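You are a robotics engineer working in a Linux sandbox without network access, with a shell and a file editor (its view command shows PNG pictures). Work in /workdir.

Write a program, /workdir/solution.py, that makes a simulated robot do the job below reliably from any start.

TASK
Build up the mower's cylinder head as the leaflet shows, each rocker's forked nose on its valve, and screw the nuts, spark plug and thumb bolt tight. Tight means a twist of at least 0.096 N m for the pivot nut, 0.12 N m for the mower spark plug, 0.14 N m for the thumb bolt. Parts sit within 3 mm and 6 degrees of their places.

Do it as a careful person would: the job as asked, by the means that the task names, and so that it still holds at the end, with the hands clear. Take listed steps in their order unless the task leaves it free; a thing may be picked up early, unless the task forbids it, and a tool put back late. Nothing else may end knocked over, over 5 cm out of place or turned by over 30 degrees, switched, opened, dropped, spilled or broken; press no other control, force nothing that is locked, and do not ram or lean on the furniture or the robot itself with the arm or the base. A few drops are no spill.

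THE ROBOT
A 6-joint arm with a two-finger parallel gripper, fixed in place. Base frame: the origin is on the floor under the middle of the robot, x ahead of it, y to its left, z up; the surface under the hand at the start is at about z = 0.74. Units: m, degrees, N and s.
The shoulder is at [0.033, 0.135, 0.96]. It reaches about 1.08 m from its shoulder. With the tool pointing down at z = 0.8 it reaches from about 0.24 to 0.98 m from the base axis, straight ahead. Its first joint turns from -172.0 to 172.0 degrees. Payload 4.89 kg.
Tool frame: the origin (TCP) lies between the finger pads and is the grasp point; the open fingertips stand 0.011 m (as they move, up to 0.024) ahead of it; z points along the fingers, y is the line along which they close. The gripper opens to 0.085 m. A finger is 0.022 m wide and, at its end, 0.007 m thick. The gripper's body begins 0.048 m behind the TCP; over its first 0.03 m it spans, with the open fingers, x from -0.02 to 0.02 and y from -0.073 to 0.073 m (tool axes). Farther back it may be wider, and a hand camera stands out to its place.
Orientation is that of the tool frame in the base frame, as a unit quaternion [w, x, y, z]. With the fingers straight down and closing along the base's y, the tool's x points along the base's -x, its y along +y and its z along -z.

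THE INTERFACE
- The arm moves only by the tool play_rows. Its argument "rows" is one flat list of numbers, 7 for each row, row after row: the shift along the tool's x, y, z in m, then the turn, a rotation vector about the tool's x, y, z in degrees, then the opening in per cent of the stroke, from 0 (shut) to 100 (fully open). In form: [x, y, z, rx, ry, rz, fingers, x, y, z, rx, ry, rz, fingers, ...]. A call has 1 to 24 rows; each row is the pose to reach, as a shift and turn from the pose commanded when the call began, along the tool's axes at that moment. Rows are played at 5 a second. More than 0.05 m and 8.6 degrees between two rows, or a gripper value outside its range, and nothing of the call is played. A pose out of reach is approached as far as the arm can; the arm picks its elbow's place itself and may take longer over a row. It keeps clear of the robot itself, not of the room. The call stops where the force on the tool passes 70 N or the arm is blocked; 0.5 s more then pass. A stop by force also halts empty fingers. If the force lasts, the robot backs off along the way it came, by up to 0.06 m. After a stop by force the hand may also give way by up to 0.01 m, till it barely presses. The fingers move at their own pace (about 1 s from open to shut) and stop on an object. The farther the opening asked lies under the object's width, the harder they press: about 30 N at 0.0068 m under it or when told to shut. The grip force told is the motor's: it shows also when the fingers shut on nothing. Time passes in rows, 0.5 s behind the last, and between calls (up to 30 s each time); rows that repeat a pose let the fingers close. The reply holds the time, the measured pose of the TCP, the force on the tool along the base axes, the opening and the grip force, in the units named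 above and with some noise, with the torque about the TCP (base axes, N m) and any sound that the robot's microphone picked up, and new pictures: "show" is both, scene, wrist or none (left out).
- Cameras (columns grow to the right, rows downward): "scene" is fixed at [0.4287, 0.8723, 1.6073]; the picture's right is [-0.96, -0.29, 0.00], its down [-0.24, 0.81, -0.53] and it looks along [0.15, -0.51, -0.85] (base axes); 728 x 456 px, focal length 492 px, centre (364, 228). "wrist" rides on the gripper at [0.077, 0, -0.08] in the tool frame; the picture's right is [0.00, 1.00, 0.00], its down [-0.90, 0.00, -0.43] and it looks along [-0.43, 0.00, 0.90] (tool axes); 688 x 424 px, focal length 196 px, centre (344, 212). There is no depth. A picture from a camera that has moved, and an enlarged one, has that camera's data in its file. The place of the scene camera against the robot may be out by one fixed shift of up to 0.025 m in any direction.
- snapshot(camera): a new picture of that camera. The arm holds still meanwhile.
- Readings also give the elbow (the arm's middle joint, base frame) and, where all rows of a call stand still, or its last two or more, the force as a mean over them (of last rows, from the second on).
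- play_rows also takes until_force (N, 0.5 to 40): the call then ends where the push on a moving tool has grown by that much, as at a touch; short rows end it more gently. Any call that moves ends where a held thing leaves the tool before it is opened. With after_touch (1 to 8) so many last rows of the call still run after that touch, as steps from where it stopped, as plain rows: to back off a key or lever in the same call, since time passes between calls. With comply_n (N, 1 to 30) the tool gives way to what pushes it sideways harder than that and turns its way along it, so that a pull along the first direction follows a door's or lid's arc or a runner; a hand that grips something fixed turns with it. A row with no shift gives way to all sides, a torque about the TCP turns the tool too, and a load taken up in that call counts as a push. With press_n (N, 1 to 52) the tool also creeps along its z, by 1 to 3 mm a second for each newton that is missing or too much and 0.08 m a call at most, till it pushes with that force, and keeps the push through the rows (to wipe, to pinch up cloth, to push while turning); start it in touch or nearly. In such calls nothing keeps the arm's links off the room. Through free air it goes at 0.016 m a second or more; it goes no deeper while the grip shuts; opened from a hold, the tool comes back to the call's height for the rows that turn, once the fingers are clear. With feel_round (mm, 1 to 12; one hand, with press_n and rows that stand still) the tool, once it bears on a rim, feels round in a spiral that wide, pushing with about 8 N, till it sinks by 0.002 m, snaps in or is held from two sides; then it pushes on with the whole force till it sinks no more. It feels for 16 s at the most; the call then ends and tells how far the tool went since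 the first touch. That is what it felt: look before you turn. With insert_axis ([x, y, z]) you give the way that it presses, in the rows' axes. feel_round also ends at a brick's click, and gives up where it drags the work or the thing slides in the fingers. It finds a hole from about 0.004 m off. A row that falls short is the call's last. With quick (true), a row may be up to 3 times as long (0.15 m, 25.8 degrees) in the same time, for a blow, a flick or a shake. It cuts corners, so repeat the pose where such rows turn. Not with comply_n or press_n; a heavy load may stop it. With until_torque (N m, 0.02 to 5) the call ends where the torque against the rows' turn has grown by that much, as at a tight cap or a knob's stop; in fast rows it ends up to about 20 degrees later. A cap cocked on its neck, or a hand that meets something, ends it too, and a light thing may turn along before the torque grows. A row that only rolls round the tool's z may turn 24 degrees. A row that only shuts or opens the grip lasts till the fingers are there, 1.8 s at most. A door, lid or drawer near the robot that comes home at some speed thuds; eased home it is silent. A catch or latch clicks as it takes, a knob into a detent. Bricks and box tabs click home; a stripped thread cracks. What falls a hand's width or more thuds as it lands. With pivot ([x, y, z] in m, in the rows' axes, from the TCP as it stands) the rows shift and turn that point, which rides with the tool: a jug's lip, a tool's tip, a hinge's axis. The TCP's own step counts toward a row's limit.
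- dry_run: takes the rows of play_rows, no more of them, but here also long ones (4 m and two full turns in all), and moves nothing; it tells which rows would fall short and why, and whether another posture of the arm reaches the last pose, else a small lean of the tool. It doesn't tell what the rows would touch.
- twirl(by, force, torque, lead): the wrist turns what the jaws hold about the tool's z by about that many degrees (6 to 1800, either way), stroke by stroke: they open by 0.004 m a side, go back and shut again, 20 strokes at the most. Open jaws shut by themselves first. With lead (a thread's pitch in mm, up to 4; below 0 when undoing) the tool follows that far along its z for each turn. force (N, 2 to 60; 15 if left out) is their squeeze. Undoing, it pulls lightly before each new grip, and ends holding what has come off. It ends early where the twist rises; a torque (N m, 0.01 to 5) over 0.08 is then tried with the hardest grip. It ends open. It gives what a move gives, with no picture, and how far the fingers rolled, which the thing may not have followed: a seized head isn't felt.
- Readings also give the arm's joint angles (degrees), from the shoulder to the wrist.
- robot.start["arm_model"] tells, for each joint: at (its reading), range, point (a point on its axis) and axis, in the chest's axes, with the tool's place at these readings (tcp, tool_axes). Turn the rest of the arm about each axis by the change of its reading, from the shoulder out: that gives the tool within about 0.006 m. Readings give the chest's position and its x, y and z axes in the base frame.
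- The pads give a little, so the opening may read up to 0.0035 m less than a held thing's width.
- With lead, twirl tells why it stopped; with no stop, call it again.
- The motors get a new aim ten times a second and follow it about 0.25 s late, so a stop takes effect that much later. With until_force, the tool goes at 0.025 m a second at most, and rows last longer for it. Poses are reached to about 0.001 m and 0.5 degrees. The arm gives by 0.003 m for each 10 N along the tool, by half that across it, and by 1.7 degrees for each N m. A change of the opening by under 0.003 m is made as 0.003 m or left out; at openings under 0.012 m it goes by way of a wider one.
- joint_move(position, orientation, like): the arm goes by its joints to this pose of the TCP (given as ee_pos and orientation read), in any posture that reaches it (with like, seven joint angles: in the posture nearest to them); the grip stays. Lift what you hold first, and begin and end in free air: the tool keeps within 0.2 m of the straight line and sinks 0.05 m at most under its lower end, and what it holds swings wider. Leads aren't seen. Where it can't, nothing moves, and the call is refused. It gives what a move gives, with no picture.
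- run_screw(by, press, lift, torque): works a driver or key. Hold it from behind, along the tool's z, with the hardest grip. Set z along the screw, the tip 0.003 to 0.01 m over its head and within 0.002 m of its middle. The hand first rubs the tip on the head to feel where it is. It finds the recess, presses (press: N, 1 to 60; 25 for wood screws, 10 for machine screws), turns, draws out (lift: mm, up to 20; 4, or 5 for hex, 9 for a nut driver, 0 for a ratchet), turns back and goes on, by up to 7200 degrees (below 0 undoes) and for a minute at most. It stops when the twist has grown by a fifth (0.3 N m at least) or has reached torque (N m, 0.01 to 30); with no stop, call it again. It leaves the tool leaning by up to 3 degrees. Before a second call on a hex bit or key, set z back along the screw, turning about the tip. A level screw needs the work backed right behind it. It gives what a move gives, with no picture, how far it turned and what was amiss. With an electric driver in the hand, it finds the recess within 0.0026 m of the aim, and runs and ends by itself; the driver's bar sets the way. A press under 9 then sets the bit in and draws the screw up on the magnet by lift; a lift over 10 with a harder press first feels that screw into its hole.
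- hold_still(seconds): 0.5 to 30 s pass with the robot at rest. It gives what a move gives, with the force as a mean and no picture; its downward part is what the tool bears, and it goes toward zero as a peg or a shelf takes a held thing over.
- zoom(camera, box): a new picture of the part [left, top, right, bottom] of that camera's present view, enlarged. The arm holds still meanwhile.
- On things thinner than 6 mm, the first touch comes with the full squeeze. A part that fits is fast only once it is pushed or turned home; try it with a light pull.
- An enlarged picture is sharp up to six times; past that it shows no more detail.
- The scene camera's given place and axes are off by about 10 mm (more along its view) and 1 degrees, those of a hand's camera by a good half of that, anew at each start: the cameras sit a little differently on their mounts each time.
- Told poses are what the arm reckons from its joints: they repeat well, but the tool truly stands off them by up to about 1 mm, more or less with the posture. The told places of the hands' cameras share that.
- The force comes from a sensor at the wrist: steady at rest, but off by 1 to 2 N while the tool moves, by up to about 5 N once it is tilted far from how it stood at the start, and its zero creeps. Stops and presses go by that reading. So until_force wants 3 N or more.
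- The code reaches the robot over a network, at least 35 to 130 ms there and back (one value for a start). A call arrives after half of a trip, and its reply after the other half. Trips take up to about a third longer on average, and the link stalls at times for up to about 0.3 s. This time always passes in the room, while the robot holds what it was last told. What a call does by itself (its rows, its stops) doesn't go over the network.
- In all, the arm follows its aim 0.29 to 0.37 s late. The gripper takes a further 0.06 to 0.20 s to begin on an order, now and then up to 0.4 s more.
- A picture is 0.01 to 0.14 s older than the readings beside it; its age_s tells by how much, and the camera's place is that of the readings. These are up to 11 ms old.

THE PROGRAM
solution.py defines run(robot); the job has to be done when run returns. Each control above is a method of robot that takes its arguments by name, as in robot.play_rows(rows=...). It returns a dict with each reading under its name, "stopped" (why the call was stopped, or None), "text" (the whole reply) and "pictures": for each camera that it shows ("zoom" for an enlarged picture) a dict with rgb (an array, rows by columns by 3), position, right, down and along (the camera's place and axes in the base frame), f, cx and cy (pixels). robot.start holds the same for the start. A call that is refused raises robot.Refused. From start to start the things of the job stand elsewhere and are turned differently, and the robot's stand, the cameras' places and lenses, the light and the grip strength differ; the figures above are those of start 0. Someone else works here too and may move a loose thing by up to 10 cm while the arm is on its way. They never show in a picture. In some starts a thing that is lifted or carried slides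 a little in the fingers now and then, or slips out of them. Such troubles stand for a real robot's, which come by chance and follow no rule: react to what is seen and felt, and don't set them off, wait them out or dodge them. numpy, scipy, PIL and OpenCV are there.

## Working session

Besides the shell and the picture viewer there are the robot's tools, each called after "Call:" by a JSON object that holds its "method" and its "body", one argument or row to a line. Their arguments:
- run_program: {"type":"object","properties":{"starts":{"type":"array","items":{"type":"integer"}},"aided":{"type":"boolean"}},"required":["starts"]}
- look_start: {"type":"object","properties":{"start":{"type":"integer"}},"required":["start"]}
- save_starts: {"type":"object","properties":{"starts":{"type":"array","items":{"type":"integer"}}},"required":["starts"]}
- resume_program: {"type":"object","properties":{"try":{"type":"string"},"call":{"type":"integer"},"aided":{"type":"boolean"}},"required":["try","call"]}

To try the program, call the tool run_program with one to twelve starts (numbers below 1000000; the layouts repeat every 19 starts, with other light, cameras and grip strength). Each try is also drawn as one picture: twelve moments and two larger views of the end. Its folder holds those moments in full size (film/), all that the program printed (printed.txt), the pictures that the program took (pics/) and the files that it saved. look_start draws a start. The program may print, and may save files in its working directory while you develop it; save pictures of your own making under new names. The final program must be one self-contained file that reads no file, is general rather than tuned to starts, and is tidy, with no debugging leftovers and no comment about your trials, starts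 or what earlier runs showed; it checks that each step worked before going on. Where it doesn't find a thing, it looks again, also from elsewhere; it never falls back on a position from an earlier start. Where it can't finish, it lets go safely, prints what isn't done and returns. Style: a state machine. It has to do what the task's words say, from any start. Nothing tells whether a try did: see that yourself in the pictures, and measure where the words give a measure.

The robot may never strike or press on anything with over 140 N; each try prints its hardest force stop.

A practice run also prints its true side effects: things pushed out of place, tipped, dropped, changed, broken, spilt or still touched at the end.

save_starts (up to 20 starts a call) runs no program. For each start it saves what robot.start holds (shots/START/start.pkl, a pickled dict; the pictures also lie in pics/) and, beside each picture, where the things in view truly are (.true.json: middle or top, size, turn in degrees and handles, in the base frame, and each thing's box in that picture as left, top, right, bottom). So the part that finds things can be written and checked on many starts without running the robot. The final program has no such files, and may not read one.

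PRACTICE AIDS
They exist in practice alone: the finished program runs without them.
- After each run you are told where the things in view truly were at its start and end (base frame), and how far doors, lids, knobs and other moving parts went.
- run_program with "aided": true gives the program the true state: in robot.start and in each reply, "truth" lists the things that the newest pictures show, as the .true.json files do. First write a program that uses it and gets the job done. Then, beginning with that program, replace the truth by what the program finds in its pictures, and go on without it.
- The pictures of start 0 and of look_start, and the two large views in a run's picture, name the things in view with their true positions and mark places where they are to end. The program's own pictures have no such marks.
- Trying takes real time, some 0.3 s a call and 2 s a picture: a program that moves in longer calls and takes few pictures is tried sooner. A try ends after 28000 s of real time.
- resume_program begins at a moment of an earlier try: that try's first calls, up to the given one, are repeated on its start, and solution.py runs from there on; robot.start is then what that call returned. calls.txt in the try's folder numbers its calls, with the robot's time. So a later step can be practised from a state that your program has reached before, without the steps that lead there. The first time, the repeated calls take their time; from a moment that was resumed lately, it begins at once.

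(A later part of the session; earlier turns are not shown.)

```bash
cd /workdir && cat src/d_models.py src/d_parts.py src/e_find.py
```

```text
# ---------------------------------------------------------------- the bench, the parts and the hand
# Board frame: z = 0 on the board, x along it towards the rack, y away from the robot.
# Head frame: the same axes, with the origin under the threaded post.

SIDES = (-1, 1)
TABLE_Z, BOARD_HEIGHT = -12.0, 752.0
HEAD_ON_BOARD = at(-20.5, 35)
RACK_Z, RACK_Y = 30.0, -90.0
ROD_HOLES, PLUG_HOLE = (165.0, 210.0), 265.0
DECK_Z, RIM_Z, STUD_SEAT_Z, STUD_TOP_Z, DOWEL_TOP_Z = 78.0, 84.0, 106.0, 127.0, 96.0


def head_shape():
    pieces = [box(-63.6, 121.6, -59.6, 59.6, 75.5, DECK_Z), box(-63.6, 121.6, -59.6, 59.6, 13, 75.5, drawn=False),
              box(-78.2, 135.4, -74.4, 74.4, 0, 13.1), cylinder(8, DECK_Z, 100)]
    marks = [hole(5.3, 100), hole(8.45, DECK_Z, 88)]
    for s in SIDES:
        pieces += [box(-49.55, 49.55, s * 45.55, s * 40.2, DECK_Z, 83.7),
                   box(s * 49.55, s * 44.2, -40.2, 40.2, DECK_Z, 83.7),
                   cylinder(8, DECK_Z, 83.7, 0, s * 53), cylinder(2, 83.7, 94, 0, s * 53),
                   prism(ring(6.66, 6, s * 26, -3, 30), DECK_Z, 105.9), cylinder(4.04, 105.9, 126, s * 26, -3),
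                   cylinder(9, DECK_Z, 100.7, s * 26, 24, drawn=False), cylinder(10.5, 100.7, 103.9, s * 26, 24),
                   cylinder(3.1, 103.9, 108.45, s * 26, 24)]
        marks.append(hole(4.97, DECK_Z, s * 26, -24))
    return Shape(pieces, marks, 2.5)


def board_shape():
    pieces = [box(-369.3, 369.3, -134.5, 134.5, TABLE_Z, 0), box(147.3, 344.7, -110, -70, 0, RACK_Z)]
    pieces += [box(-325, -175, 35 + s * 35.1, 35 + s * 42.9, 0, 8.8) for s in SIDES]
    return Shape(pieces, [hole(4, RACK_Z, x, RACK_Y) for x in (*ROD_HOLES, 325)], 4.0)


def gasket_shape():
    pieces = []
    for s in SIDES:
        pieces += [box(-50, 50, s * 46, s * 39, 0, 2), box(s * 50, s * 43, -39, 39, 0, 2),
                   cylinder(7.9, 0, 2, 0, s * 53)]
    return Shape(pieces, [hole(2.9, z, 0, s * 53, facing) for s in SIDES for z, facing in ((2, 1), (0, -1))], 2.5)


def rod_shape():
    return Shape([lathed((1.2, 0), (3, 1.8), (3, 86.2), (1.2, 88))], spacing=2.5)


def rod_end_shape():
    """The last few millimetres of a rod, with the facets that glint on its chamfer."""
    facets = [([(1.6 * x, 1.6 * y, 0.4), (2.7 * x, 2.7 * y, 1.5)], unit(np.array([x, y, -1]))) for x, y in ring(1, 12)]
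    return Shape([lathed((1.2, 0), (3, 1.8), (3, 7)), cylinder(3, 7, 9, drawn=False)], facets, 1.2)


def rocker_shape():
    nose = [(s * x, y) for s in SIDES for x, y in ((6.63, 4), (6.63, 30.7), (4.55, 32.8))]
    tail = [(s * x, y) for s in SIDES for x, y in ((7, -5), (4.3, -23.3), (2.2, -25.4))]
    pieces = [cylinder(8.6, 0, 10.15), prism(nose, 3.7, 9.6), prism(tail, 3.7, 9.6), cylinder(3.1, 9.6, 12.6, 0, -21)]
    pieces += [box(s * 4.45, s * 6.45, 23, 31, 0, 3.7) for s in SIDES]
    return Shape(pieces, [hole(5.45, 10.15), hole(5.45, 0, facing=-1)], 1.5)


def nut_shape():
    return Shape([prism(ring(9.62, 6, phase=30), -6.33, 6.33)], [hole(4.6, 6.33), hole(4.6, -6.33, facing=-1)], 1.2)


def plug_shape():
    return Shape([cylinder(6.8, -12, 0), cylinder(9.5, 0, 8.2), prism(ring(12.1, 6, phase=30), 8.2, 19.15),
                  lathed((6.05, 19.15), (6.05, 50.2), (4.1, 52.2)), lathed((3.04, 52.2), (3.04, 59.1), (2.15, 60))],
                 spacing=1.5)


def cover_shape():
    pieces = [box(-49.7, 49.7, -45.7, 45.7, 0, 50.7), box(-35.4, 35.4, -21.1, 21.1, 50.7, 63.5)]
    pieces += [cylinder(8, 0, 4.4, 0, s * 53) for s in SIDES]
    stripes = [([(-39.9, s * 31.1, 52.5), (39.9, s * 31.1, 52.5), (39.9, s * 34.9, 52.5), (-39.9, s * 34.9, 52.5)], UP)
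               for s in SIDES]
    return Shape(pieces, [hole(3.6, 63.5)] + [hole(3.3, 4.4, 0, s * 53) for s in SIDES] + stripes, 3.0)


def bolt_shape():
    knob = Piece([(*p, z) for r, z in ((13.5, 63.6), (15.05, 65.1), (15.05, 74.3), (13.5, 75.8))
                  for p in ring(r, 8, phase=22.5)])
    return Shape([lathed((2, 0), (2.9, 1), (2.9, 58.6)), cylinder(8.1, 58.6, 63.6), knob])


HEAD, BOARD = head_shape(), board_shape()
ROD_END = rod_end_shape()
ROD_SHAFT = Shape([cylinder(3, z0, z1, drawn=z0 == -9) for z0, z1 in ((-11, -9), (-9, 0), (0, 2))], spacing=0.8)
FIXTURES = Shape(BOARD.pieces[1:], spacing=0)
TABLE = Shape([box(-900, 900, -260, 600, -90, TABLE_Z)], spacing=0)
NEIGHBOURS = Shape([Piece([(x, y, z) for x in (-420, 460) for y, z in ((176, -12), (362, 256), (460, 256), (460, -12))]),
                    box(-600, -412, 60, 300, TABLE_Z, 50), box(412, 600, 60, 400, TABLE_Z, 70)], spacing=0)
STAND = Shape([box(-300, 200, -245, 245, 0, 805), cylinder(90, 805, 1060, 60)], spacing=0)

FULL_OPENING = 85.3


def fingertip(opening):
    """How far the fingertips stand ahead of the TCP."""
    return np.sqrt(57.5 ** 2 - (opening / 2 - 5.7) ** 2) - 33.5


def surface_points(piece, spacing):
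    points = []
    for a, b, c in piece.corners[piece.hull.simplices]:
        n = int(np.ceil(2 * max(norm(a - b), norm(b - c), norm(c - a)) / spacing))
        u, v = np.array([(i, j) for i in range(n + 1) for j in range(n + 1 - i)]).T / n
        points.append(a + np.outer(u, b - a) + np.outer(v, c - a))
    points = np.vstack(points)
    _, first = np.unique(np.floor(points / spacing), axis=0, return_index=True)
    return np.vstack([piece.corners, points[first]])


@functools.lru_cache(None)
def hand_shape(opening):
    """The gripper at an opening: a solid for what it hides, and padded points for what it may touch."""
    tip, half = fingertip(opening), opening / 2
    fine, coarse = [], [cylinder(40, -150, -78), box(-30, 30, -42, 42, -90, -62), box(-68, -30, -24, 24, -135, -70)]
    for s in SIDES:
        def link(width, outline):
            return Piece([(x, s * y, z) for x in (-width, width) for y, z in outline])
        fine += [box(-11, 11, s * half, s * (half + 6.6), tip - 37.5, tip),
                 link(8, [(half + 6, tip - 5), (half + 12, tip - 8), (half + 31, tip - 48), (half + 2, tip - 48)])]
        coarse += [link(19.5, [(half + 2, tip - 42), (half + 12, tip - 39), (20, -82), (7, -82)]),
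                   link(14, [(half + 20, tip - 46), (half + 31, tip - 48), (62 + half / 4, -62 - half / 2), (30, -90)])]
    camera = [box(66, 100, -16, 16, -114, -72), box(30, 75, -8, 8, -122, -95)]
    near = np.vstack([surface_points(p, 3.5) for p in fine])
    far = np.vstack([surface_points(p, 9.0) for p in coarse + camera])
    return Shape(fine + coarse[:2] + coarse[3:], spacing=0), np.vstack([near, far]), np.r_[0 * near[:, 0], 2.5 + 0 * far[:, 0]]


# ---------------------------------------------------------------- the kinds of parts

def spins(step, whole=360):
    return [turn('z', yaw) for yaw in np.arange(0, whole, step)]


def both_ways_up(turns, middle):
    return turns + [T @ at(z=2 * middle) @ turn('x', 180) for T in turns]


def slanted(degrees, yaw=0):
    """A direction so many degrees off a part's axis."""
    return (turn('z', yaw) @ turn('y', degrees))[:3, 2]


class Pinch:
    """A place to take a part: the point between the pads, the line they close along, the width there.

    depths tells how far the fingertips may reach past the point, the best first, and slides how
    far off the middle of the pads the point may lie.
    """

    def __init__(self, point, closing, width, depths, penalty=0.0, slides=(4,)):
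        self.point, self.closing = np.array(point, float), np.array(closing, float)
        self.width, self.depths, self.penalty = width, depths, penalty
        self.slides = [0] + [s * slide for slide in slides for s in SIDES]


def all_round(z, step, widths, depths, penalty=0.0, slides=(4,)):
    """Pinches across a part's axis; with two widths, every other one is across corners."""
    return [Pinch((0, 0, z), turn('z', yaw)[:3, 0], widths[k % len(widths)], depths, penalty + 1.5 * (k % len(widths)), slides)
            for k, yaw in enumerate(np.arange(0, 180, step))]


class Kind:
    """What the program knows about one sort of part."""

    def __init__(self, name, shape, colour, spread, spot, rests, pinches, turns, entry, caught, play,
                 anchor=None, is_round=False, righting=(), thread=None):
        self.name, self.shape = name, shape
        self.colour, self.spread = np.array(colour), np.array(spread)   # green, warm and light, against the board's
        self.spot, self.anchor = spot, shape.middle if anchor is None else np.array(anchor, float)
        self.rests = rests          # directions that may point up, each with the turn after which it looks the same
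        self.pinches = pinches
        self.turns = turns          # the turns that leave it as good on its seat
        self.entry = entry          # the height over its seat where it may first touch
        self.caught = caught        # the height under which its seat guides it
        self.play = play            # the step between tries at finding the seat
        self.is_round = is_round
        self.righting = righting    # directions to set it down by, their slack, and the steps then left to stand right
        self.thread = thread


Thread = collections.namedtuple('Thread', 'lead torque ride grip')
X, Y = np.eye(3)[:2]
STEEL = (-0.04, 0.09)

GASKET = Kind(
    'gasket', gasket_shape(), (0.46, -0.11, 0), (0.11, 0.15, 1), 30, [(UP, 180)],
    [Pinch((s * 46.5, y, 1), X, 7, (3, 1.8), y == 0) for s in SIDES for y in (-21, 0, 21)]
    + [Pinch((x, s * 42.5, 1), Y, 7, (3, 1.8), 1) for s in SIDES for x in (-24, 24)],
    both_ways_up(spins(180), 1), 12, 3, 0.9)
ROD = Kind(
    'push rod', rod_shape(), (*STEEL, 0), (0.035, 0.06, 1), 5, [(UP, 1)] + [(slanted(a), 180) for a in (90, 80)],
    [pinch for z in (79, 9) for pinch in all_round(z, 30, [6], (9, 4, 1.5), 0, (4, 9.2))],
    both_ways_up(spins(15), 44), 57, 30, 3.5, is_round=True, righting=[(slanted(90, yaw), 30, 0) for yaw in range(0, 360, 15)])
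ROCKER = Kind(
    'rocker', rocker_shape(), (0.24, 1.1, 0), (0.08, 0.35, 1), 7,
    [(slanted(a, 90), 360) for a in (0, 180, 20, -20, 160, 200)] + [(X, 360), (-X, 360)],
    [Pinch((0, 0, 5.1), X, 17.9, (3.6, 2)), Pinch((0, 3.7, 6.6), Y, 58.3, (3.5, 2, 0.5), 4)],
    [np.eye(4)], 21, 3, 0.9, righting=[(UP, 28, 0), (X, 10, 1), (-X, 10, 1)])
NUT = Kind(
    'nut', nut_shape(), (*STEEL, -0.7), (0.035, 0.06, 0.6), 6, [(UP, 60), (X, 180)],
    all_round(0, 30, [16.8, 19.2], (1.6, 3.5)) + [Pinch((0, 0, 0), UP, 12.7, (5, 1, -4.5), 1)],
    both_ways_up(spins(15), 0), 11, 10.8, 0.7, righting=[(UP, 28, 0), (-UP, 28, 0)], thread=Thread(1.25, 0.18, 8.5, -1.6))
PLUG = Kind(
    'spark plug', plug_shape(), (-0.02, 0.17, 0.65), (0.04, 0.08, 0.4), 6, [(UP, 60), (slanted(95), 360), (slanted(85), 360)],
    all_round(13.7, 30, [24], (4.5, 7, 2)) + all_round(42, 30, [12.2], (8, 4), 3),
    spins(15), 12, 11, 0.9, anchor=(0, 0, 34), thread=Thread(1.5, 0.22, 8.0, 9.2))
COVER = Kind(
    'cover', cover_shape(), (*STEEL, -0.7), (0.035, 0.06, 0.6), 30, [(UP, 180)],
    [Pinch((0, 0, 57.5), Y, 44, (3.5,)), Pinch((0, 0, 57.5), X, 72, (3.5,), 2)],
    spins(180), 10, 3, 0.9, anchor=(0, 0, 50))
BOLT = Kind(
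    'thumb bolt', bolt_shape(), (-0.04, 1.7, -0.1), (0.15, 0.45, 1), 8,
    [(slanted(a), 360) for a in (80, 91, 69, 102)] + [(slanted(80, 22.5), 360), (UP, 45)],
    all_round(69.7, 22.5, [27.8, 30], (5, 8, 2.5)),
    spins(15), 58, 10, 1.2, anchor=(0, 0, 68), thread=Thread(1.0, 0.25, 7.0, 64.7))

STEPS = [(GASKET, at(z=RIM_Z)), *[(ROD, at(s * 26, -24, 21.7)) for s in SIDES],
         *[(ROCKER, at(s * 26, -3, 106)) for s in SIDES], *[(NUT, at(s * 26, -3, 122.5)) for s in SIDES],
         (PLUG, at(88, 0, DECK_Z)), (COVER, at(z=86)), (BOLT, at(z=91.4))]
STORED = [(GASKET, at(-250, 35, 9)), (PLUG, at(265, RACK_Y, RACK_Z)),
          *[(ROD, at(x, RACK_Y, 3)) for x in ROD_HOLES]]


# ---------------------------------------------------------------- finding things in pictures

def tints(rgb):
    """How green, how warm and how light each pixel is."""
    r, g, b = np.moveaxis(np.log(rgb + 10.0), -1, 0)
    return np.stack([g - (r + b) / 2, r - b, (r + g + b) / 3], -1).astype(np.float32)


def guess_board(view):
    """The board's pose in the base frame, from the colours of a view laid flat on its level."""
    cell, half = 6.0, 200
    axis = (np.arange(2 * half) - half) * cell
    ground = np.stack([*np.meshgrid(axis, axis), np.full((2 * half, 2 * half), BOARD_HEIGHT)], -1)
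    pixels = view.project(ground)
    colours = view.sample(tints(view.soft), pixels)
    seen = view.unhidden(ground.reshape(-1, 3)).reshape(ground.shape[:2])
    green = (np.clip((colours[..., 0] - 0.1) / 0.08, -1, 1) * (colours[..., 1] < 0.2) - (colours[..., 1] >= 0.2)) * seen
    wood = np.clip((colours[..., 1] - 0.3) / 0.3, 0, 1) * seen
    near = np.stack(np.meshgrid(axis[half - 80:half + 81], axis[half - 80:half + 81]), -1)
    best = (-np.inf, None)
    for yaw in range(0, 360, 3):
        x, y = np.abs(np.moveaxis(near @ turn('z', yaw)[:2, :2], -1, 0))
        rack = np.all(np.abs(near @ turn('z', yaw)[:2, :2] - (246, RACK_Y)) < (105, 30), -1)
        board = (x < 370) & (y < 135)
        rim = (x < 410) & (y < 175) & ~board
        score = cv2.filter2D(green.astype(np.float32), -1, np.float32(rim / rim.sum() - board / board.sum()))
        score += cv2.filter2D(wood.astype(np.float32), -1, np.float32(rack / rack.sum()))
        score[ground[..., :2] @ turn('z', yaw)[:2, 1] < 250] = -np.inf
        spot = np.unravel_index(score.argmax(), score.shape)
        if score[spot] > best[0]:
            best = score[spot], at(*ground[spot]) @ turn('z', yaw)
    return best


def novelty(view, earlier):
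    """How surely each pixel differs from an earlier picture taken from the same place, or else from its surroundings."""
    if earlier is None:
        before = tints(cv2.medianBlur(view.rgb, 25))
    else:
        pixels = np.float32([(0.2, 0.3), (0.8, 0.3), (0.8, 0.8), (0.2, 0.8)] * view.size)
        ground = [view.eye - view.eye[2] / ray[2] * ray for ray in map(view.ray, pixels)]
        warp = cv2.getPerspectiveTransform(np.float32(earlier.project(ground)), pixels)
        before = cv2.warpPerspective(tints(earlier.soft), warp, view.rgb.shape[1::-1], borderMode=cv2.BORDER_REPLICATE)
    now, near = tints(view.soft), np.ones((3, 3))
    now -= np.median(now - before, (0, 1))
    excess = np.maximum(0, np.maximum(now - cv2.dilate(before, near), cv2.erode(before, near) - now))
    return np.float32(1 - np.exp(-((excess / (0.06, 0.1, 0.3)) ** 2).sum(-1)))


class Survey:
    """Views of the whole bench, laid on its surface to tell where each kind's colour stands out."""

    CELL = 2.5

    def __init__(self, views, earlier, board, head):
        self.views, self.earlier, self.board = views, earlier, board
        x, y = np.meshgrid(np.arange(-480, 480, self.CELL), np.arange(-215, 200, self.CELL))
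        self.ground = apply(board.pose, np.stack([x, y, np.full_like(x, TABLE_Z)], -1))
        for thing, index in ((board, 0), (board, 1), (board, 2), (board, 3), (head, 2), (head, 0)):
            corners = thing.shape.pieces[index].corners
            local = apply(inverse(thing.pose), self.ground)[..., :2]
            under = np.all((local > corners[:, :2].min(0)) & (local < corners[:, :2].max(0)), -1)
            self.ground[under, 2] = apply(thing.pose, corners)[:, 2].max()
        bare = (np.abs(x) < 360) & (np.abs(y) < 125) & (self.ground[..., 2] < 5)
        self.seen = [v.unhidden((self.ground + 9 * UP).reshape(-1, 3)).reshape(x.shape) for v in views]
        self.tints = [tints(v.soft) for v in views]
        on_board = [v.sample(t, v.project(self.ground))[seen & bare] for v, t, seen in zip(views, self.tints, self.seen)]
        usual = np.median(np.vstack(on_board), 0)
        for t, colours in zip(self.tints, on_board):
            t -= np.r_[usual[:2], np.median(colours[:, 2]) if len(colours) > 500 else usual[2]].astype(np.float32)

    def leads(self, kind):
        """The points where a part of this kind may lie, the likeliest first, each with its promise."""
        points = self.ground + (kind.anchor[2] if kind is COVER else 8) * UP
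        total, count = 0.0, 0.3
        for v, t, seen in zip(self.views, self.tints, self.seen):
            like = np.exp(-0.5 * (((t - kind.colour) / kind.spread) ** 2).sum(-1)).astype(np.float32)
            total, count = total + seen * v.sample(like, v.project(points)), count + seen
        size = kind.spot / self.CELL
        promise = cv2.GaussianBlur(total / count, (0, 0), size * (1.5 if kind is GASKET else 1))
        if kind.spot < 20:
            promise -= cv2.GaussianBlur(total / count, (0, 0), 2.5 * size)
        peaks = (promise == cv2.dilate(promise, np.ones((int(4 * size),) * 2))) & (promise > 0.008)
        promise = promise * np.where(self.ground[..., 2] > 5, 0.4, 1)
        order = np.argsort(-promise[peaks])
        return list(zip(promise[peaks][order], points[peaks][order]))

    def rod_leads(self):
        """The poses in which a rod may lie, the likeliest first.  It mirrors what is round it and has no colour to go by."""
        points, total, count = self.ground + 3 * UP, 0.0, 0.3
        for v, earlier, seen in zip(self.views, self.earlier or itertools.repeat(None), self.seen):
            if earlier is None:
                seen = seen & (points[..., 2] < 5)
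            else:
                seen = seen & earlier.unhidden(points.reshape(-1, 3)).reshape(seen.shape)
            total, count = total + seen * v.sample(novelty(v, earlier), v.project(points)), count + seen
        near, yaws = np.stack(np.meshgrid(*[np.arange(-30, 31) * self.CELL] * 2), -1), range(0, 180, 4)
        matches = []
        for yaw in yaws:
            along, across = np.abs(np.moveaxis(near @ turn('z', yaw)[:2, :2], -1, 0))
            strip = np.exp(-0.5 * (across / 2) ** 2)
            rod, beyond, beside = strip * (along < 44), strip * (abs(along - 60) < 12), (abs(across - 10) < 3) * (along < 44)
            kernel = rod / rod.sum() - 0.8 * beyond / beyond.sum() - beside / beside.sum()
            matches.append(cv2.filter2D(np.float32(total / count), -1, np.float32(kernel)))
        promise, best = np.max(matches, 0), np.argmax(matches, 0)
        peaks = (promise == cv2.dilate(promise, np.ones((15, 15)))) & (promise > 0.17)
        return [(p, placed(self.board.pose, point) @ turn('z', yaws[k]) @ turn('y', 90) @ at(z=-44))
                for p, point, k in sorted(zip(promise[peaks], points[peaks], best[peaks]), key=lambda lead: -lead[0])]

    def finds(self, kind, taken, thorough):
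        """What may be parts of a kind, apart from the things already known: score, pose and the views of each."""
        for promise, lead in (self.rod_leads()[:4] if kind is ROD else self.leads(kind)[:4 if thorough else 24]):
            point = apply(lead, kind.shape.middle) if kind is ROD else lead
            views = self.showing(point)
            if views and not any(t.distances(point[None])[0] < 4 for t in taken):
                if kind is ROD:
                    score, T = recognise_rod(lead, views)
                    note('rod lead', promise, point, score)
                    yield (score > 0.25) * (0.4 + promise), T, views
                else:
                    score, T = recognise(kind, point, views, 20 if kind is ROCKER else kind.spot + 4, thorough)
                    yield score * min(1.0, 0.55 + 3.5 * promise), T, views

    def showing(self, point):
        """The two views that show a point best."""
        views = [v for v in self.views if v.unhidden(point[None] + 5 * UP)[0]]
        return sorted(views, key=lambda v: np.abs(v.project(point) / v.size - 0.5).max())[:2]


def attitudes(kind, thorough=False):
    """The ways a part of this kind may lie."""
    rests = kind.rests
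    if thorough:
        rests = [(slanted(np.degrees(np.arccos(1 - (2 * k + 1) / 90)), 137.5 * k), 360) for k in range(90)]
    step = float(np.clip(400 / kind.shape.radius, 6, 15)) * (1.3 if thorough else 1)
    return [spin @ tipping(up, UP) for up, period in rests for spin in spins(step, period)]


def recognise(kind, anchor, views, span, thorough=False):
    """The score and the pose of a part whose anchor is near a point."""
    guesses = [placed(R, anchor - R[:3, :3] @ kind.anchor) for R in attitudes(kind, thorough)]
    return search(kind.shape, guesses, views, span, (4, 4, 4, 10, 10, 10), 12 if thorough else 6)


def recognise_rod(guess, views):
    """The score and the pose of a rod; any long edge looks like one, so it is sought close to the guess alone."""
    if guess[2, 2] > 0.98:
        return standing_rod(guess, views)
    middle = at(*apply(guess, ROD.shape.middle))
    guesses = [middle @ turn('z', yaw) @ inverse(middle) @ guess for yaw in range(-6, 7, 2)]
    return search(ROD.shape, guesses, views, 5, (1, 1, 1, 1, 1, 3), hold=(0.001, 0.001, 0.1))


def standing_rod(guess, views):
    """The score and the pose of a rod that stands in a hole, from where each view shows its upper end."""
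    end, waist = placed(DOWNWARD, apply(guess, (0, 0, 88))), apply(guess, (0, 0, 13.5))
    scores, ends = zip(*[search(ROD_END, [end], [v], 7, (2, 2, 0.01, 0.5, 0.5, 0.1), hold=(0.001, 0.001, 1000)) for v in views])
    tops = np.array(ends)[:, :3, 3]
    if np.mean(scores) < 0.4 or norm(tops[0] - tops[-1]) > 2.5:
        return 0.0, guess
    return np.mean(scores), placed(tipping(UP, unit(tops.mean(0) - waist)), tops.mean(0)) @ at(z=-88)


def rod_ends(T):
    """The poses of a rod's two ends, the one nearer to the origin first."""
    return sorted([T, T @ at(z=88) @ turn('x', 180)], key=lambda end: norm(end[:3, 3]))


def slid_rod(T, views):
    """The pose of a held rod, shifted along itself to where its near end shows (tool frame)."""
    near = rod_ends(T)[0]
    slide = max(np.arange(-12, 12, 0.25), key=lambda s: evidence(ROD_END, near @ at(z=s), views) - min(0.04 * abs(s), 0.15))
    return at(*(slide * near[:3, 2])) @ T


def swung_rod(T, views):
    """The pose of a held rod, swung along the pads to where its far end shows with nothing beyond it (tool frame)."""
    near, far = rod_ends(T)
    swings = [at(*near[:3, 3]) @ turn('y', pitch) @ at(*-near[:3, 3]) for pitch in np.arange(-24, 24, 0.4)]
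    return max(swings, key=lambda S: evidence(ROD_END, S @ far, views) - evidence(ROD_SHAFT, S @ far, views)) @ T
```

```bash
cd /workdir && cat src/f_arm.py src/g_cell.py src/h_plan.py
```

```text
# ---------------------------------------------------------------- the arm's controls

class Trouble(Exception):
    """A step did not go as planned."""


def between(start, goal, shift=40.0, degrees=7.5):
    """Poses on the straight way to a goal, the start left out."""
    v = to_vector(inverse(start) @ goal)
    n = int(np.ceil(max(norm(v[:3]) / shift, norm(v[3:]) / degrees, 1)))
    return [start @ from_vector(v * k / n) for k in range(1, n + 1)]


class Arm:
    """Moves, grips and pictures, with all poses in the working frame."""

    def __init__(self, robot):
        self.robot, self.kinematics = robot, Kinematics(robot.start)
        self.frame, self.camera_error, self.opening = np.eye(4), np.eye(4), FULL_OPENING
        self.read(robot.start)
        self.aim = self.pose
        self.lens = robot.start['pictures']['wrist']
        self.told_mounts = [inverse(self.pose) @ camera_pose(self.lens)]

    def read(self, reply):
        w, x, y, z = reply['orientation']
        T = at(*(1000 * np.array(reply['ee_pos'])))
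        T[:3, :3] = Rotation.from_quat([x, y, z, w]).as_matrix()
        self.pose, self.width = inverse(self.frame) @ T, 1000 * reply['width']
        self.force = np.array(reply['force']) @ self.frame[:3, :3]
        return reply

    def shift_frame(self, T):
        """Make T the origin of the working frame."""
        self.frame, self.pose, self.aim = self.frame @ T, inverse(T) @ self.pose, inverse(T) @ self.aim

    @property
    def told_mount(self):
        """The camera's pose on the tool as the robot tells it, with the rounding evened out."""
        first = self.told_mounts[0]
        return first @ from_vector(np.mean([to_vector(inverse(first) @ T) for T in self.told_mounts], 0))

    @property
    def mount(self):
        return self.told_mounts[0] @ self.camera_error

    def joints(self, T, margin=3.0):
        return self.kinematics.joints(self.frame @ T, margin)

    def frames(self, q):
        return [inverse(self.frame) @ T for T in self.kinematics.frames(q)]

    def play(self, poses, **options):
        """Go through the poses; False where the call was stopped on the way."""
        for k in range(0, len(poses), 20):
            part = poses[k:k + 20]
            rows = [np.r_[to_vector(inverse(self.aim) @ T) / [1e3, 1e3, 1e3, 1, 1, 1], self.opening / FULL_OPENING * 100]
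                    for T in part]
            reply = self.read(self.robot.play_rows(rows=np.concatenate(rows).tolist(), **options))
            note_reply(reply)
            if reply['stopped'] or 'out of reach' in reply['text']:
                self.aim = self.pose
                return False
            self.aim = part[-1]
        return True

    def line(self, goal, shift=40.0, **options):
        return self.play(between(self.aim, goal, shift) + [goal], **options)

    def settle(self, goal):
        """Come to a pose as exactly as the arm can, by aiming off by what it missed."""
        self.line(goal)
        for _ in range(3):
            miss = (goal[:3, 3] - self.pose[:3, 3]) * (1, 1, 0)
            if norm(miss) < 0.3:
                break
            self.line(at(*(0.7 * miss)) @ self.aim)

    def grip(self, opening):
        self.opening = float(np.clip(opening, 0, FULL_OPENING))
        self.play([self.aim])

    def twirl(self, thread):
        """Turn a screw down stroke by stroke: whether its twist was reached, and how far it was turned."""
        reply = self.read(self.robot.twirl(by=1800, force=15, torque=thread.torque, lead=thread.lead))
        self.aim, self.opening = self.pose, self.width
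        note('twirl', {k: v for k, v in reply.items() if k in ('stopped', 'fingers rolled', 'strokes', 'heard', 'time')})
        return 'torque asked' in (reply['stopped'] or ''), reply.get('fingers rolled', 0.0)

    def picture(self, point=None, zoom=1.0):
        """A picture of the hand's camera, enlarged about a point, and the camera's pose."""
        size, centre = np.array(self.lens['rgb'].shape[1::-1]), np.array([self.lens['cx'], self.lens['cy']])
        if zoom <= 1:
            picture = self.robot.snapshot(camera='wrist')['pictures']['wrist']
        else:
            p, half = apply(inverse(self.pose @ self.mount), point), size / zoom / 2
            middle = np.clip(centre + self.lens['f'] * p[:2] / max(p[2], 1), half, size - half)
            picture = self.robot.zoom(camera='wrist', box=np.r_[middle - half, middle + half].tolist())['pictures']['zoom']
        told = inverse(self.frame) @ camera_pose(picture)
        pose = told @ inverse(self.told_mount)
        if norm(pose[:3, 3] - self.pose[:3, 3]) < 1.0:
            self.told_mounts.append(inverse(self.pose) @ told)
        self.pose = pose
        return picture, told @ self.camera_error


# ---------------------------------------------------------------- moving and looking among known things

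class Thing:
    def __init__(self, shape, pose, kind=None, is_stored=False):
        self.shape, self.pose, self.kind, self.is_stored = shape, pose, kind, is_stored

    @property
    def middle(self):
        return apply(self.pose, self.shape.middle)

    def distances(self, points, paddings=0.0):
        """The distance to each of the padded points, told up to FAR."""
        local, out = apply(inverse(self.pose), points), np.full(len(points), np.inf)
        near = np.maximum(self.shape.low - local, local - self.shape.high).max(1) < paddings + FAR
        out[near] = self.shape.distance(local[near])
        return np.minimum(out - paddings, FAR)

    def clearance(self, points, paddings=0.0):
        return self.distances(points, paddings).min()


FAR = 12.0
CRUISING_Z = 70.0
GAZE = unit(np.array([-0.31, 0.0, 0.95]))
LEANS = [(0, 0), (-15, 0), (15, 0), (-30, 0), (40, 0), (0, 20), (0, -20), (-10, 35), (-10, -35)]


def pointing(yaw, lean=0.0, side=0.0):
    """The hand pointing down; a lean above zero lifts the camera."""
    return turn('z', yaw) @ DOWNWARD @ turn('y', lean) @ turn('x', side)


class Cell:
    """The arm together with what is known to stand around it."""

    def __init__(self, robot):
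        self.arm = Arm(robot)
        self.board, self.head = Thing(BOARD, np.eye(4)), Thing(HEAD, HEAD_ON_BOARD)
        self.loose, self.seated, self.tried = [], [], []
        self.held = None

    def things(self, without=None):
        seated = [Thing(kind.shape, self.head.pose @ seat, kind) for kind, seat in self.seated]
        return [t for t in [self.board, self.head] + self.loose + seated if t is not without]

    def obstacles(self, without=None):
        room = [Thing(TABLE, self.board.pose), Thing(NEIGHBOURS, self.board.pose), Thing(STAND, inverse(self.arm.frame))]
        return room + self.things(without)

    def has_room(self, thing, without=None):
        """Whether a thing could lie so, without reaching far into any other."""
        points = apply(thing.pose, thing.shape.points)
        return all(t.clearance(points) > -7 for t in self.things(without) + [Thing(TABLE, self.board.pose)])

    def body(self, T, opening, margin):
        """Padded points on the hand and the wrist; None where the pose is not within reach by a margin."""
        q = self.arm.joints(T, margin)
        if q is None:
            return None
        elbow, wrist1, wrist2, _ = self.arm.frames(q)
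        _, points, paddings = hand_shape(round(opening))
        forearm = np.linspace(elbow[:3, 3], wrist1[:3, 3], 10)
        if norm(apply(T, [(85, 0, -95), (0, 0, -90), (0, 0, -20)])[:, None] - forearm).min() < 86 + 3 * margin:
            return None
        links = [*forearm[4:], apply(wrist1, (0, 134, 0)), wrist2[:3, 3], apply(T, (0, 0, -185))]
        return np.vstack([apply(T, points), links]), np.r_[paddings, [60.0] * 8, 48.0]

    def clearance(self, T, opening, obstacles, load=None, margin=3.0):
        """How near the hand, and a load in it, come to the obstacles."""
        body = self.body(T, opening, margin)
        if body is None:
            return -np.inf
        points, paddings = body
        if load is not None:
            points = np.vstack([points, apply(T @ load.pose, load.shape.points)])
            paddings = np.r_[paddings, np.zeros(len(load.shape.points))]
        least = FAR
        for thing in obstacles:
            least = min(least, thing.clearance(points, paddings))
            if least < -3:
                break
        return least

    def lowest(self, T):
        """The height of the lowest point of the hand and of what it holds."""
        z = apply(T, hand_shape(round(self.arm.opening))[1])[:, 2].min()
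        return z if self.held is None else min(z, apply(T @ self.held.pose, self.held.shape.corners)[:, 2].min())

    def raised(self, T, height):
        """T lifted so that nothing hangs below a height, and drawn in where that is out of reach."""
        lifted = at(z=max(0.0, height - self.lowest(T))) @ T
        outward = unit(((self.arm.frame @ T)[:3, 3] * (1, 1, 0)) @ self.arm.frame[:3, :3])
        options = [at(*(-way * outward)) @ lifted for way in (0, 15, 30, 60, 90, -30, -60)]
        return next((option for option in options if self.arm.joints(option) is not None), T)

    def swing(self, start, goal):
        """Poses on the way through joint space, the start left out."""
        q0, q1 = self.arm.joints(start, 0), self.arm.joints(goal, 0)
        if q0 is None or q1 is None:
            return between(start, goal)
        for n in itertools.count(max(1, int(np.abs(q1 - q0).max() / 8))):
            poses = [start] + [self.arm.frames(q0 + (q1 - q0) * k / n)[3] for k in range(1, n)] + [goal]
            if all(len(between(a, b, 46, 8.2)) == 1 for a, b in zip(poses, poses[1:])):
                return poses[1:]

    def ways(self, goal):
        """Ever higher ways to a pose: each as it comes, and with the hand upright while it swings round."""
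        for height in CRUISING_Z + np.array([0, 40, 80, 120, 170, 230, 300]):
            up, over = self.raised(self.arm.aim, height), self.raised(goal, height)
            upright = [self.raised(placed(tipping(T[:3, 2], -UP) @ T, T[:3, 3]), height) for T in (up, over)]
            for stops in ([up, over], [up, *upright, over]):
                way = [T for a, b in zip(stops, stops[1:]) for T in self.swing(a, b)]
                if min(self.lowest(T) for T in way) > CRUISING_Z - 15:
                    yield between(self.arm.aim, up) + way + between(over, goal)

    def travel(self, goal):
        """Go to a pose over everything that stands in the way."""
        arm, obstacles = self.arm, self.obstacles()

        def room(T):
            return self.clearance(T, arm.opening, obstacles, self.held, 0)

        def is_clear(T, spare):
            return room(T) >= min(spare, *(least - 1 + 0.005 * spare * norm(T[:3, 3] - end[:3, 3]) for end, least in ends))

        ends = [(T, max(-4.0, room(T))) for T in (arm.aim, goal)]
        for spare, options in ((FAR - 2, {}), (2.0, {'until_force': 12})):
            for way in self.ways(goal):
                if all(is_clear(T, spare) for a, b in zip([arm.aim] + way, way) for T in between(a, b, 16, 5)):
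                    if not arm.play(way + [goal] * 2, **options):
                        raise Trouble('the arm was stopped on its way')
                    return
        raise Trouble('no free way for the arm')

    def view(self, point=None, radius=np.inf, without=None):
        """A picture from where the hand stands, enlarged to a ball about a point."""
        arm = self.arm
        zoom = 1.0 if point is None else min(6.0, 1.05 * norm(point - (arm.pose @ arm.mount)[:3, 3]) / radius)
        picture, pose = arm.picture(point, zoom)
        screens = [(hand_shape(round(arm.width))[0], arm.pose, 0.8)]
        screens += [(t.shape, t.pose, 0.3) for t in self.things(without)]
        return View(picture, pose, screens)

    def viewpoint(self, point, targets, distance, earlier, without, liked):
        """A hand pose that shows the target points well, from another side than the earlier views."""
        arm, options = self.arm, []
        now, screens, obstacles = arm.joints(arm.aim, 0), self.things(without), self.obstacles()
        for yaw, (lean, side), scale in itertools.product(range(0, 360, 30), LEANS, (1, 1.35)):
            R = pointing(yaw, lean, side)
            eye = point - scale * distance * R[:3, :3] @ GAZE
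            T = placed(R, eye - (R @ arm.mount)[:3, 3])
            q = arm.joints(T)
            if q is not None:
                apart = min([angle(eye - point, v.eye - point) for v in earlier], default=90)
                cost = max(0, 36 - apart) / 8 + abs(side) / 50 + 4 * (scale - 1)
                if liked is not None:
                    cost += norm(to_vector(inverse(liked) @ R)[3:]) / 25
                else:
                    cost += abs(angle(eye - point, UP) - 27) / 25 + (0 if now is None else np.abs(q - now).max() / 120)
                options.append((cost, T, eye))
        best = (np.inf, None)
        for cost, T, eye in sorted(options, key=lambda option: option[0]):
            if cost < best[0]:
                hidden = np.any([t.shape.hides(apply(inverse(t.pose), targets), apply(inverse(t.pose), eye))
                                 for t in screens], axis=0)
                cost += 6 * hidden.mean()
                if cost < best[0] and self.clearance(T, arm.opening, obstacles, self.held) >= FAR - 1:
                    best = cost, T
        if best[1] is None:
            raise Trouble('no place to look from')
        return best[1]

    def look(self, point, radius, distance, earlier=(), without=None, targets=None, liked=None):
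        """Go to a good place and take a picture of a ball about a point."""
        targets = point[None] if targets is None else targets
        self.travel(self.viewpoint(point, targets, distance, earlier, without, liked))
        return self.view(point, radius, without)


# ---------------------------------------------------------------- choosing grasps

Grasp = collections.namedtuple('Grasp', 'tool width penalty is_axial')
Plan = collections.namedtuple('Plan', 'grasp opening askew is_direct')
RELEASE_GAP = 8.0
AWKWARD = 6.5


@functools.lru_cache(None)
def grasps_of(kind):
    """Every way to hold a kind, as poses of the tool in the part's frame."""
    out = []
    for pinch, sign, pitch in itertools.product(kind.pinches, SIDES, np.arange(0, 360, 7.5)):
        frame = at(*pinch.point) @ tipping(Y, sign * pinch.closing, UP) @ DOWNWARD @ turn('y', pitch)
        for slide, (k, depth) in itertools.product(pinch.slides, enumerate(pinch.depths)):
            is_axial = pitch % 180 == 0 and slide == 0 and k == 0 and pinch.penalty == 0
            out.append(Grasp(frame @ at(slide, 0, depth - fingertip(pinch.width)), pinch.width,
                             pinch.penalty + 0.7 * k + abs(slide) / 4, is_axial))
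    return out, np.array([g.tool for g in out])


@functools.lru_cache(None)
def outermost(width):
    """A few points of the hand that are the first to touch, as it closes on a part of some width."""
    tips = [(x, s * y, fingertip(opening)) for x in (-11, 11) for s in SIDES
            for y, opening in ((width / 2, width), (width / 2 + 10, width + 7))]
    return tips + [(x, s * 16, z) for s in SIDES for x, z in ((102, -70), (102, -116), (-70, -68))]


def tilt_cost(up):
    """How awkward the hand is with these directions (tool axes) pointing up."""
    lean, side = np.degrees(np.arctan2(up[..., 0], -up[..., 2])), np.degrees(np.arcsin(np.clip(up[..., 1], -1, 1)))
    cost = (lean / np.where(lean > 0, 45, 30)) ** 2 + (side / 18) ** 2
    return np.where((lean > -52) & (lean < 92) & (abs(side) < 40), cost, np.inf)


def crowding(room):
    """The cost of a small clearance."""
    return np.inf if room < -0.6 else max(0.0, 1 - room / 4) ** 2


class Planner:
    """Finds a grasp that takes a part to its seat, or else one that sets it down better."""

    def __init__(self, cell, part, seat):
        self.cell, self.part, self.kind, self.seat = cell, part, part.kind, seat
        self.pose = part.pose
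        self.others = cell.obstacles(without=part)
        self.seated = [t for t in self.others if t not in cell.loose or norm(t.middle - seat[:3, 3]) < 250]

    def candidates(self, extra):
        """The grasps with room for the fingertips and the camera, each with a lower bound of its cost, the cheapest first."""
        grasps, tools = grasps_of(self.kind)
        tools = self.pose @ tools
        bounds = np.array([g.penalty for g in grasps]) + tilt_cost(tools[:, 2, :3]) + extra
        for T in self.cell.tried:
            bounds += 3 * (norm((tools - T)[:, :3].reshape(-1, 12) * np.tile((1, 1, 1, 0.02), 3)) < 0.4)
        order = np.argsort(bounds)[:np.isfinite(bounds).sum()]
        probes = np.array([outermost(grasps[i].width) for i in order]).reshape(len(order), 14, 3)
        probes = probes @ tools[order, :3, :3].transpose(0, 2, 1) + tools[order, None, :3, 3]
        room = np.min([t.distances(probes.reshape(-1, 3)) for t in self.others], 0).reshape(len(order), 14).min(1)
        return [(bounds[i], grasps[i]) for i in order[room > -0.6]]

    def approach(self, grasp):
        """The cost of taking the part so, and the opening to come in with."""
        cell, T = self.cell, self.pose @ grasp.tool
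        if cell.arm.joints(T, 4) is None or cell.arm.joints(at(z=45) @ T, 4) is None:
            return np.inf, 0
        _, points, paddings = hand_shape(round(grasp.width + 3))
        if Thing(self.kind.shape, inverse(grasp.tool)).clearance(points, paddings) < -0.2:
            return np.inf, 0
        best = (np.inf, 0)
        for gap, extra in ((14, 0), (7, 0.6)):
            if extra < best[0]:
                opening = min(FULL_OPENING, grasp.width + gap)
                cost = extra + crowding(cell.clearance(T, opening, self.others + [self.part]))
                if cost < best[0]:
                    beside = min(cell.clearance(at(z=z) @ T, opening, self.others) for z in (3, 45))
                    best = min(best, (cost + 4 * crowding(2 * beside - 1.6), opening))
        return best

    def best(self, extra, finish, patience=900):
        best = (np.inf, None)
        for bound, grasp in self.candidates(extra)[:patience]:
            if bound >= best[0] - 0.05:
                break
            cost, opening = self.approach(grasp)
            if bound + cost < best[0]:
                more, goal = finish(grasp)
                if bound + cost + more < best[0]:
                    best = bound + cost + more, (grasp, opening, goal)
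        return best

    def seating(self, tool, width):
        """The cost of seating a part held so, and the best of the turns it may take there."""
        cell, best = self.cell, (np.inf, None)
        options = []
        for S in self.kind.turns:
            T = self.seat @ S @ tool
            joints = [cell.arm.joints(at(z=z) @ T, 4) for z in (0, max(self.kind.entry + 8, 55))]
            if tilt_cost(T[2, :3]) < np.inf and all(q is not None for q in joints):
                strain = (joints[0][5] / 250) ** 2 + max(0, 1 - joints[1][2] / 35) + ((joints[0][4] - 90) / 60) ** 2
                options.append((strain, S, T))
        for strain, S, T in sorted(options, key=lambda option: option[0]):
            if strain < best[0] - 0.05:
                cost = strain + 2 * crowding(cell.clearance(T, width + RELEASE_GAP, self.seated) - 1)
                best = (cost, S) if cost < best[0] else best
        return best

    def direct(self):
        kind, (grasps, tools) = self.kind, grasps_of(self.kind)
        flips = {round(S[2, 2]): S for S in kind.turns}.values()
        extra = np.min([tilt_cost((self.seat @ S @ tools)[:, 2, :3]) for S in flips], 0)
        if kind.thread:
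            extra += [0 if g.is_axial else np.inf if kind is NUT else 1 for g in grasps]
        if kind.shape.high[2] > 50 and kind is not COVER:
            eyes = (tools @ self.cell.arm.mount)[:, :3, 3]
            extra += 3 * np.clip(1.5 - norm(eyes[:, :2]) / 40, 0, 1)
        return self.best(extra, lambda grasp: self.seating(grasp.tool, grasp.width))

    def ways_down(self):
        """The directions that may point up when the part is set down: better ones, or the present one."""
        return [*self.kind.righting, (self.pose[2, :3], 12, 2 if self.kind.righting else 0)]

    def leans(self, tools):
        """For each way of holding, the cost of the best lean to set the part down with, and that lean."""
        leans = np.arange(-37.5, 73, 2.5)
        ups = np.c_[np.sin(np.radians(leans)), 0 * leans, -np.cos(np.radians(leans))]
        in_part = np.einsum('gij,lj->gli', tools[:, :3, :3], ups)
        costs = np.full(in_part.shape[:2], np.inf)
        for direction, slack, steps in self.ways_down():
            miss = np.degrees(np.arccos(np.clip(in_part @ direction, -1, 1))) / slack
            costs = np.minimum(costs, np.where(miss < 1, 12 * steps + 1.5 * miss ** 2, np.inf))
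        costs += tilt_cost(ups)
        return costs.min(1), leans[costs.argmin(1)]

    def spots(self):
        """Free places on the board in easy reach, the nearest first."""
        cell = self.cell
        grid = apply(cell.board.pose, [(x, y, 0) for x in range(-320, 321, 20) for y in range(-90, 91, 20)])
        standing = [t for t in cell.things(self.part) if t is not cell.board] + [Thing(FIXTURES, cell.board.pose)]
        room = np.min([t.shape.distance(apply(inverse(t.pose), grid + 6 * UP)) for t in standing], 0)
        room -= norm(self.kind.shape.high[:2] - self.kind.shape.low[:2]) / 2 if self.kind.shape.high[2] < 70 else 45
        reach = norm(apply(cell.arm.frame, grid)[:, :2])
        cost = norm(grid - self.part.middle) / 200 + np.maximum(0, 40 - room) / 10 + np.maximum(0, abs(reach - 640) - 130) / 25
        spots = []
        for i in np.argsort(cost):
            if room[i] > 5 and all(norm(grid[i] - spot) > 50 for spot in spots):
                spots.append(grid[i])
        return spots[:8]

    def resting_places(self, tool, width, lean):
        """Poses of the tool that set down a part held so, each with its cost."""
        cell, corners = self.cell, apply(inverse(tool), self.kind.shape.corners)
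        R = pointing(0, lean)
        part_low = apply(R, corners)[:, 2].min()
        hand_low = min(apply(R, hand_shape(round(w))[1])[:, 2].min() for w in (width, width + RELEASE_GAP)) - 0.5
        drop, middle = max(0.0, part_low - hand_low), apply(R @ inverse(tool), self.kind.shape.middle)
        for rank, spot in enumerate(self.spots if drop < 7 else []):
            poses = [at(*spot) @ spin @ at(-middle[0], -middle[1], -min(part_low, hand_low)) @ R for spin in spins(45)]
            strains = [(q[5] / 200) ** 2 + ((q[4] - 90) / 50) ** 2 if q is not None and q[2] > 35 else np.inf
                       for q in (cell.arm.joints(T, 8) for T in poses)]
            for i in np.argsort(strains):
                if strains[i] < np.inf and cell.clearance(at(z=8) @ poses[i], width + 14, self.others) > 6:
                    yield drop / 2 + rank / 10, poses[i]

    def by_way_of_the_board(self):
        def finish(grasp):
            return next(self.resting_places(grasp.tool, grasp.width, self.leans(grasp.tool[None])[1][0]), (np.inf, None))
        return self.best(self.leans(grasps_of(self.kind)[1])[0], finish)

    def settled(self, T):
        """How the part comes to lie when it is let go in this pose."""
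        up = min((way[0] for way in self.ways_down()), key=lambda direction: angle(direction, T[2, :3]))
        middle = at(*apply(T, self.kind.shape.middle))
        T = middle @ tipping(T[:3, :3] @ up, UP) @ inverse(middle) @ T
        return at(z=-apply(T, self.kind.shape.corners)[:, 2].min()) @ T

    def putting_down(self, tool, width):
        """The pose of the tool that sets down a part held so, where it is best taken up again."""
        cost, lean = self.leans(tool[None])
        places = (place for lean in [*lean[cost < np.inf], 0, 30, 60, -25] for place in self.resting_places(tool, width, lean))
        best = (np.inf, None)
        for k, (_, T) in enumerate(itertools.islice(places, 16)):
            later = Planner(self.cell, Thing(self.kind.shape, self.settled(T @ inverse(tool)), self.kind), self.seat)
            cost = later.direct()[0]
            cost = min(99.0, later.by_way_of_the_board()[0]) if cost == np.inf else cost
            best = (cost, T) if cost < best[0] else best
            if best[0] < AWKWARD - 2 + 1.5 * k * (k > 5):
                break
        if best[1] is None:
            raise Trouble('no free spot on the board')
        return best[1]

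    def plan(self, was_moved):
        """Go straight to the seat, unless that is awkward and the part has not been laid better yet.

        In a tight place the hand comes in a little askew, and the part follows as the fingers close.
        """
        middle = at(*self.part.middle)
        for tilt in [np.eye(4)] + [turn(axis, s * degrees) for degrees in (8, 16) for axis in 'xyz' for s in SIDES]:
            self.pose = middle @ tilt @ inverse(middle) @ self.part.pose
            cost, direct = self.direct()
            indirect = self.by_way_of_the_board()[1] if cost == np.inf or cost > AWKWARD and not was_moved else None
            if direct or indirect:
                return Plan(*(indirect or direct)[:2], inverse(self.part.pose) @ self.pose, not indirect)
        raise Trouble(f'no way to take the {self.kind.name}')
```

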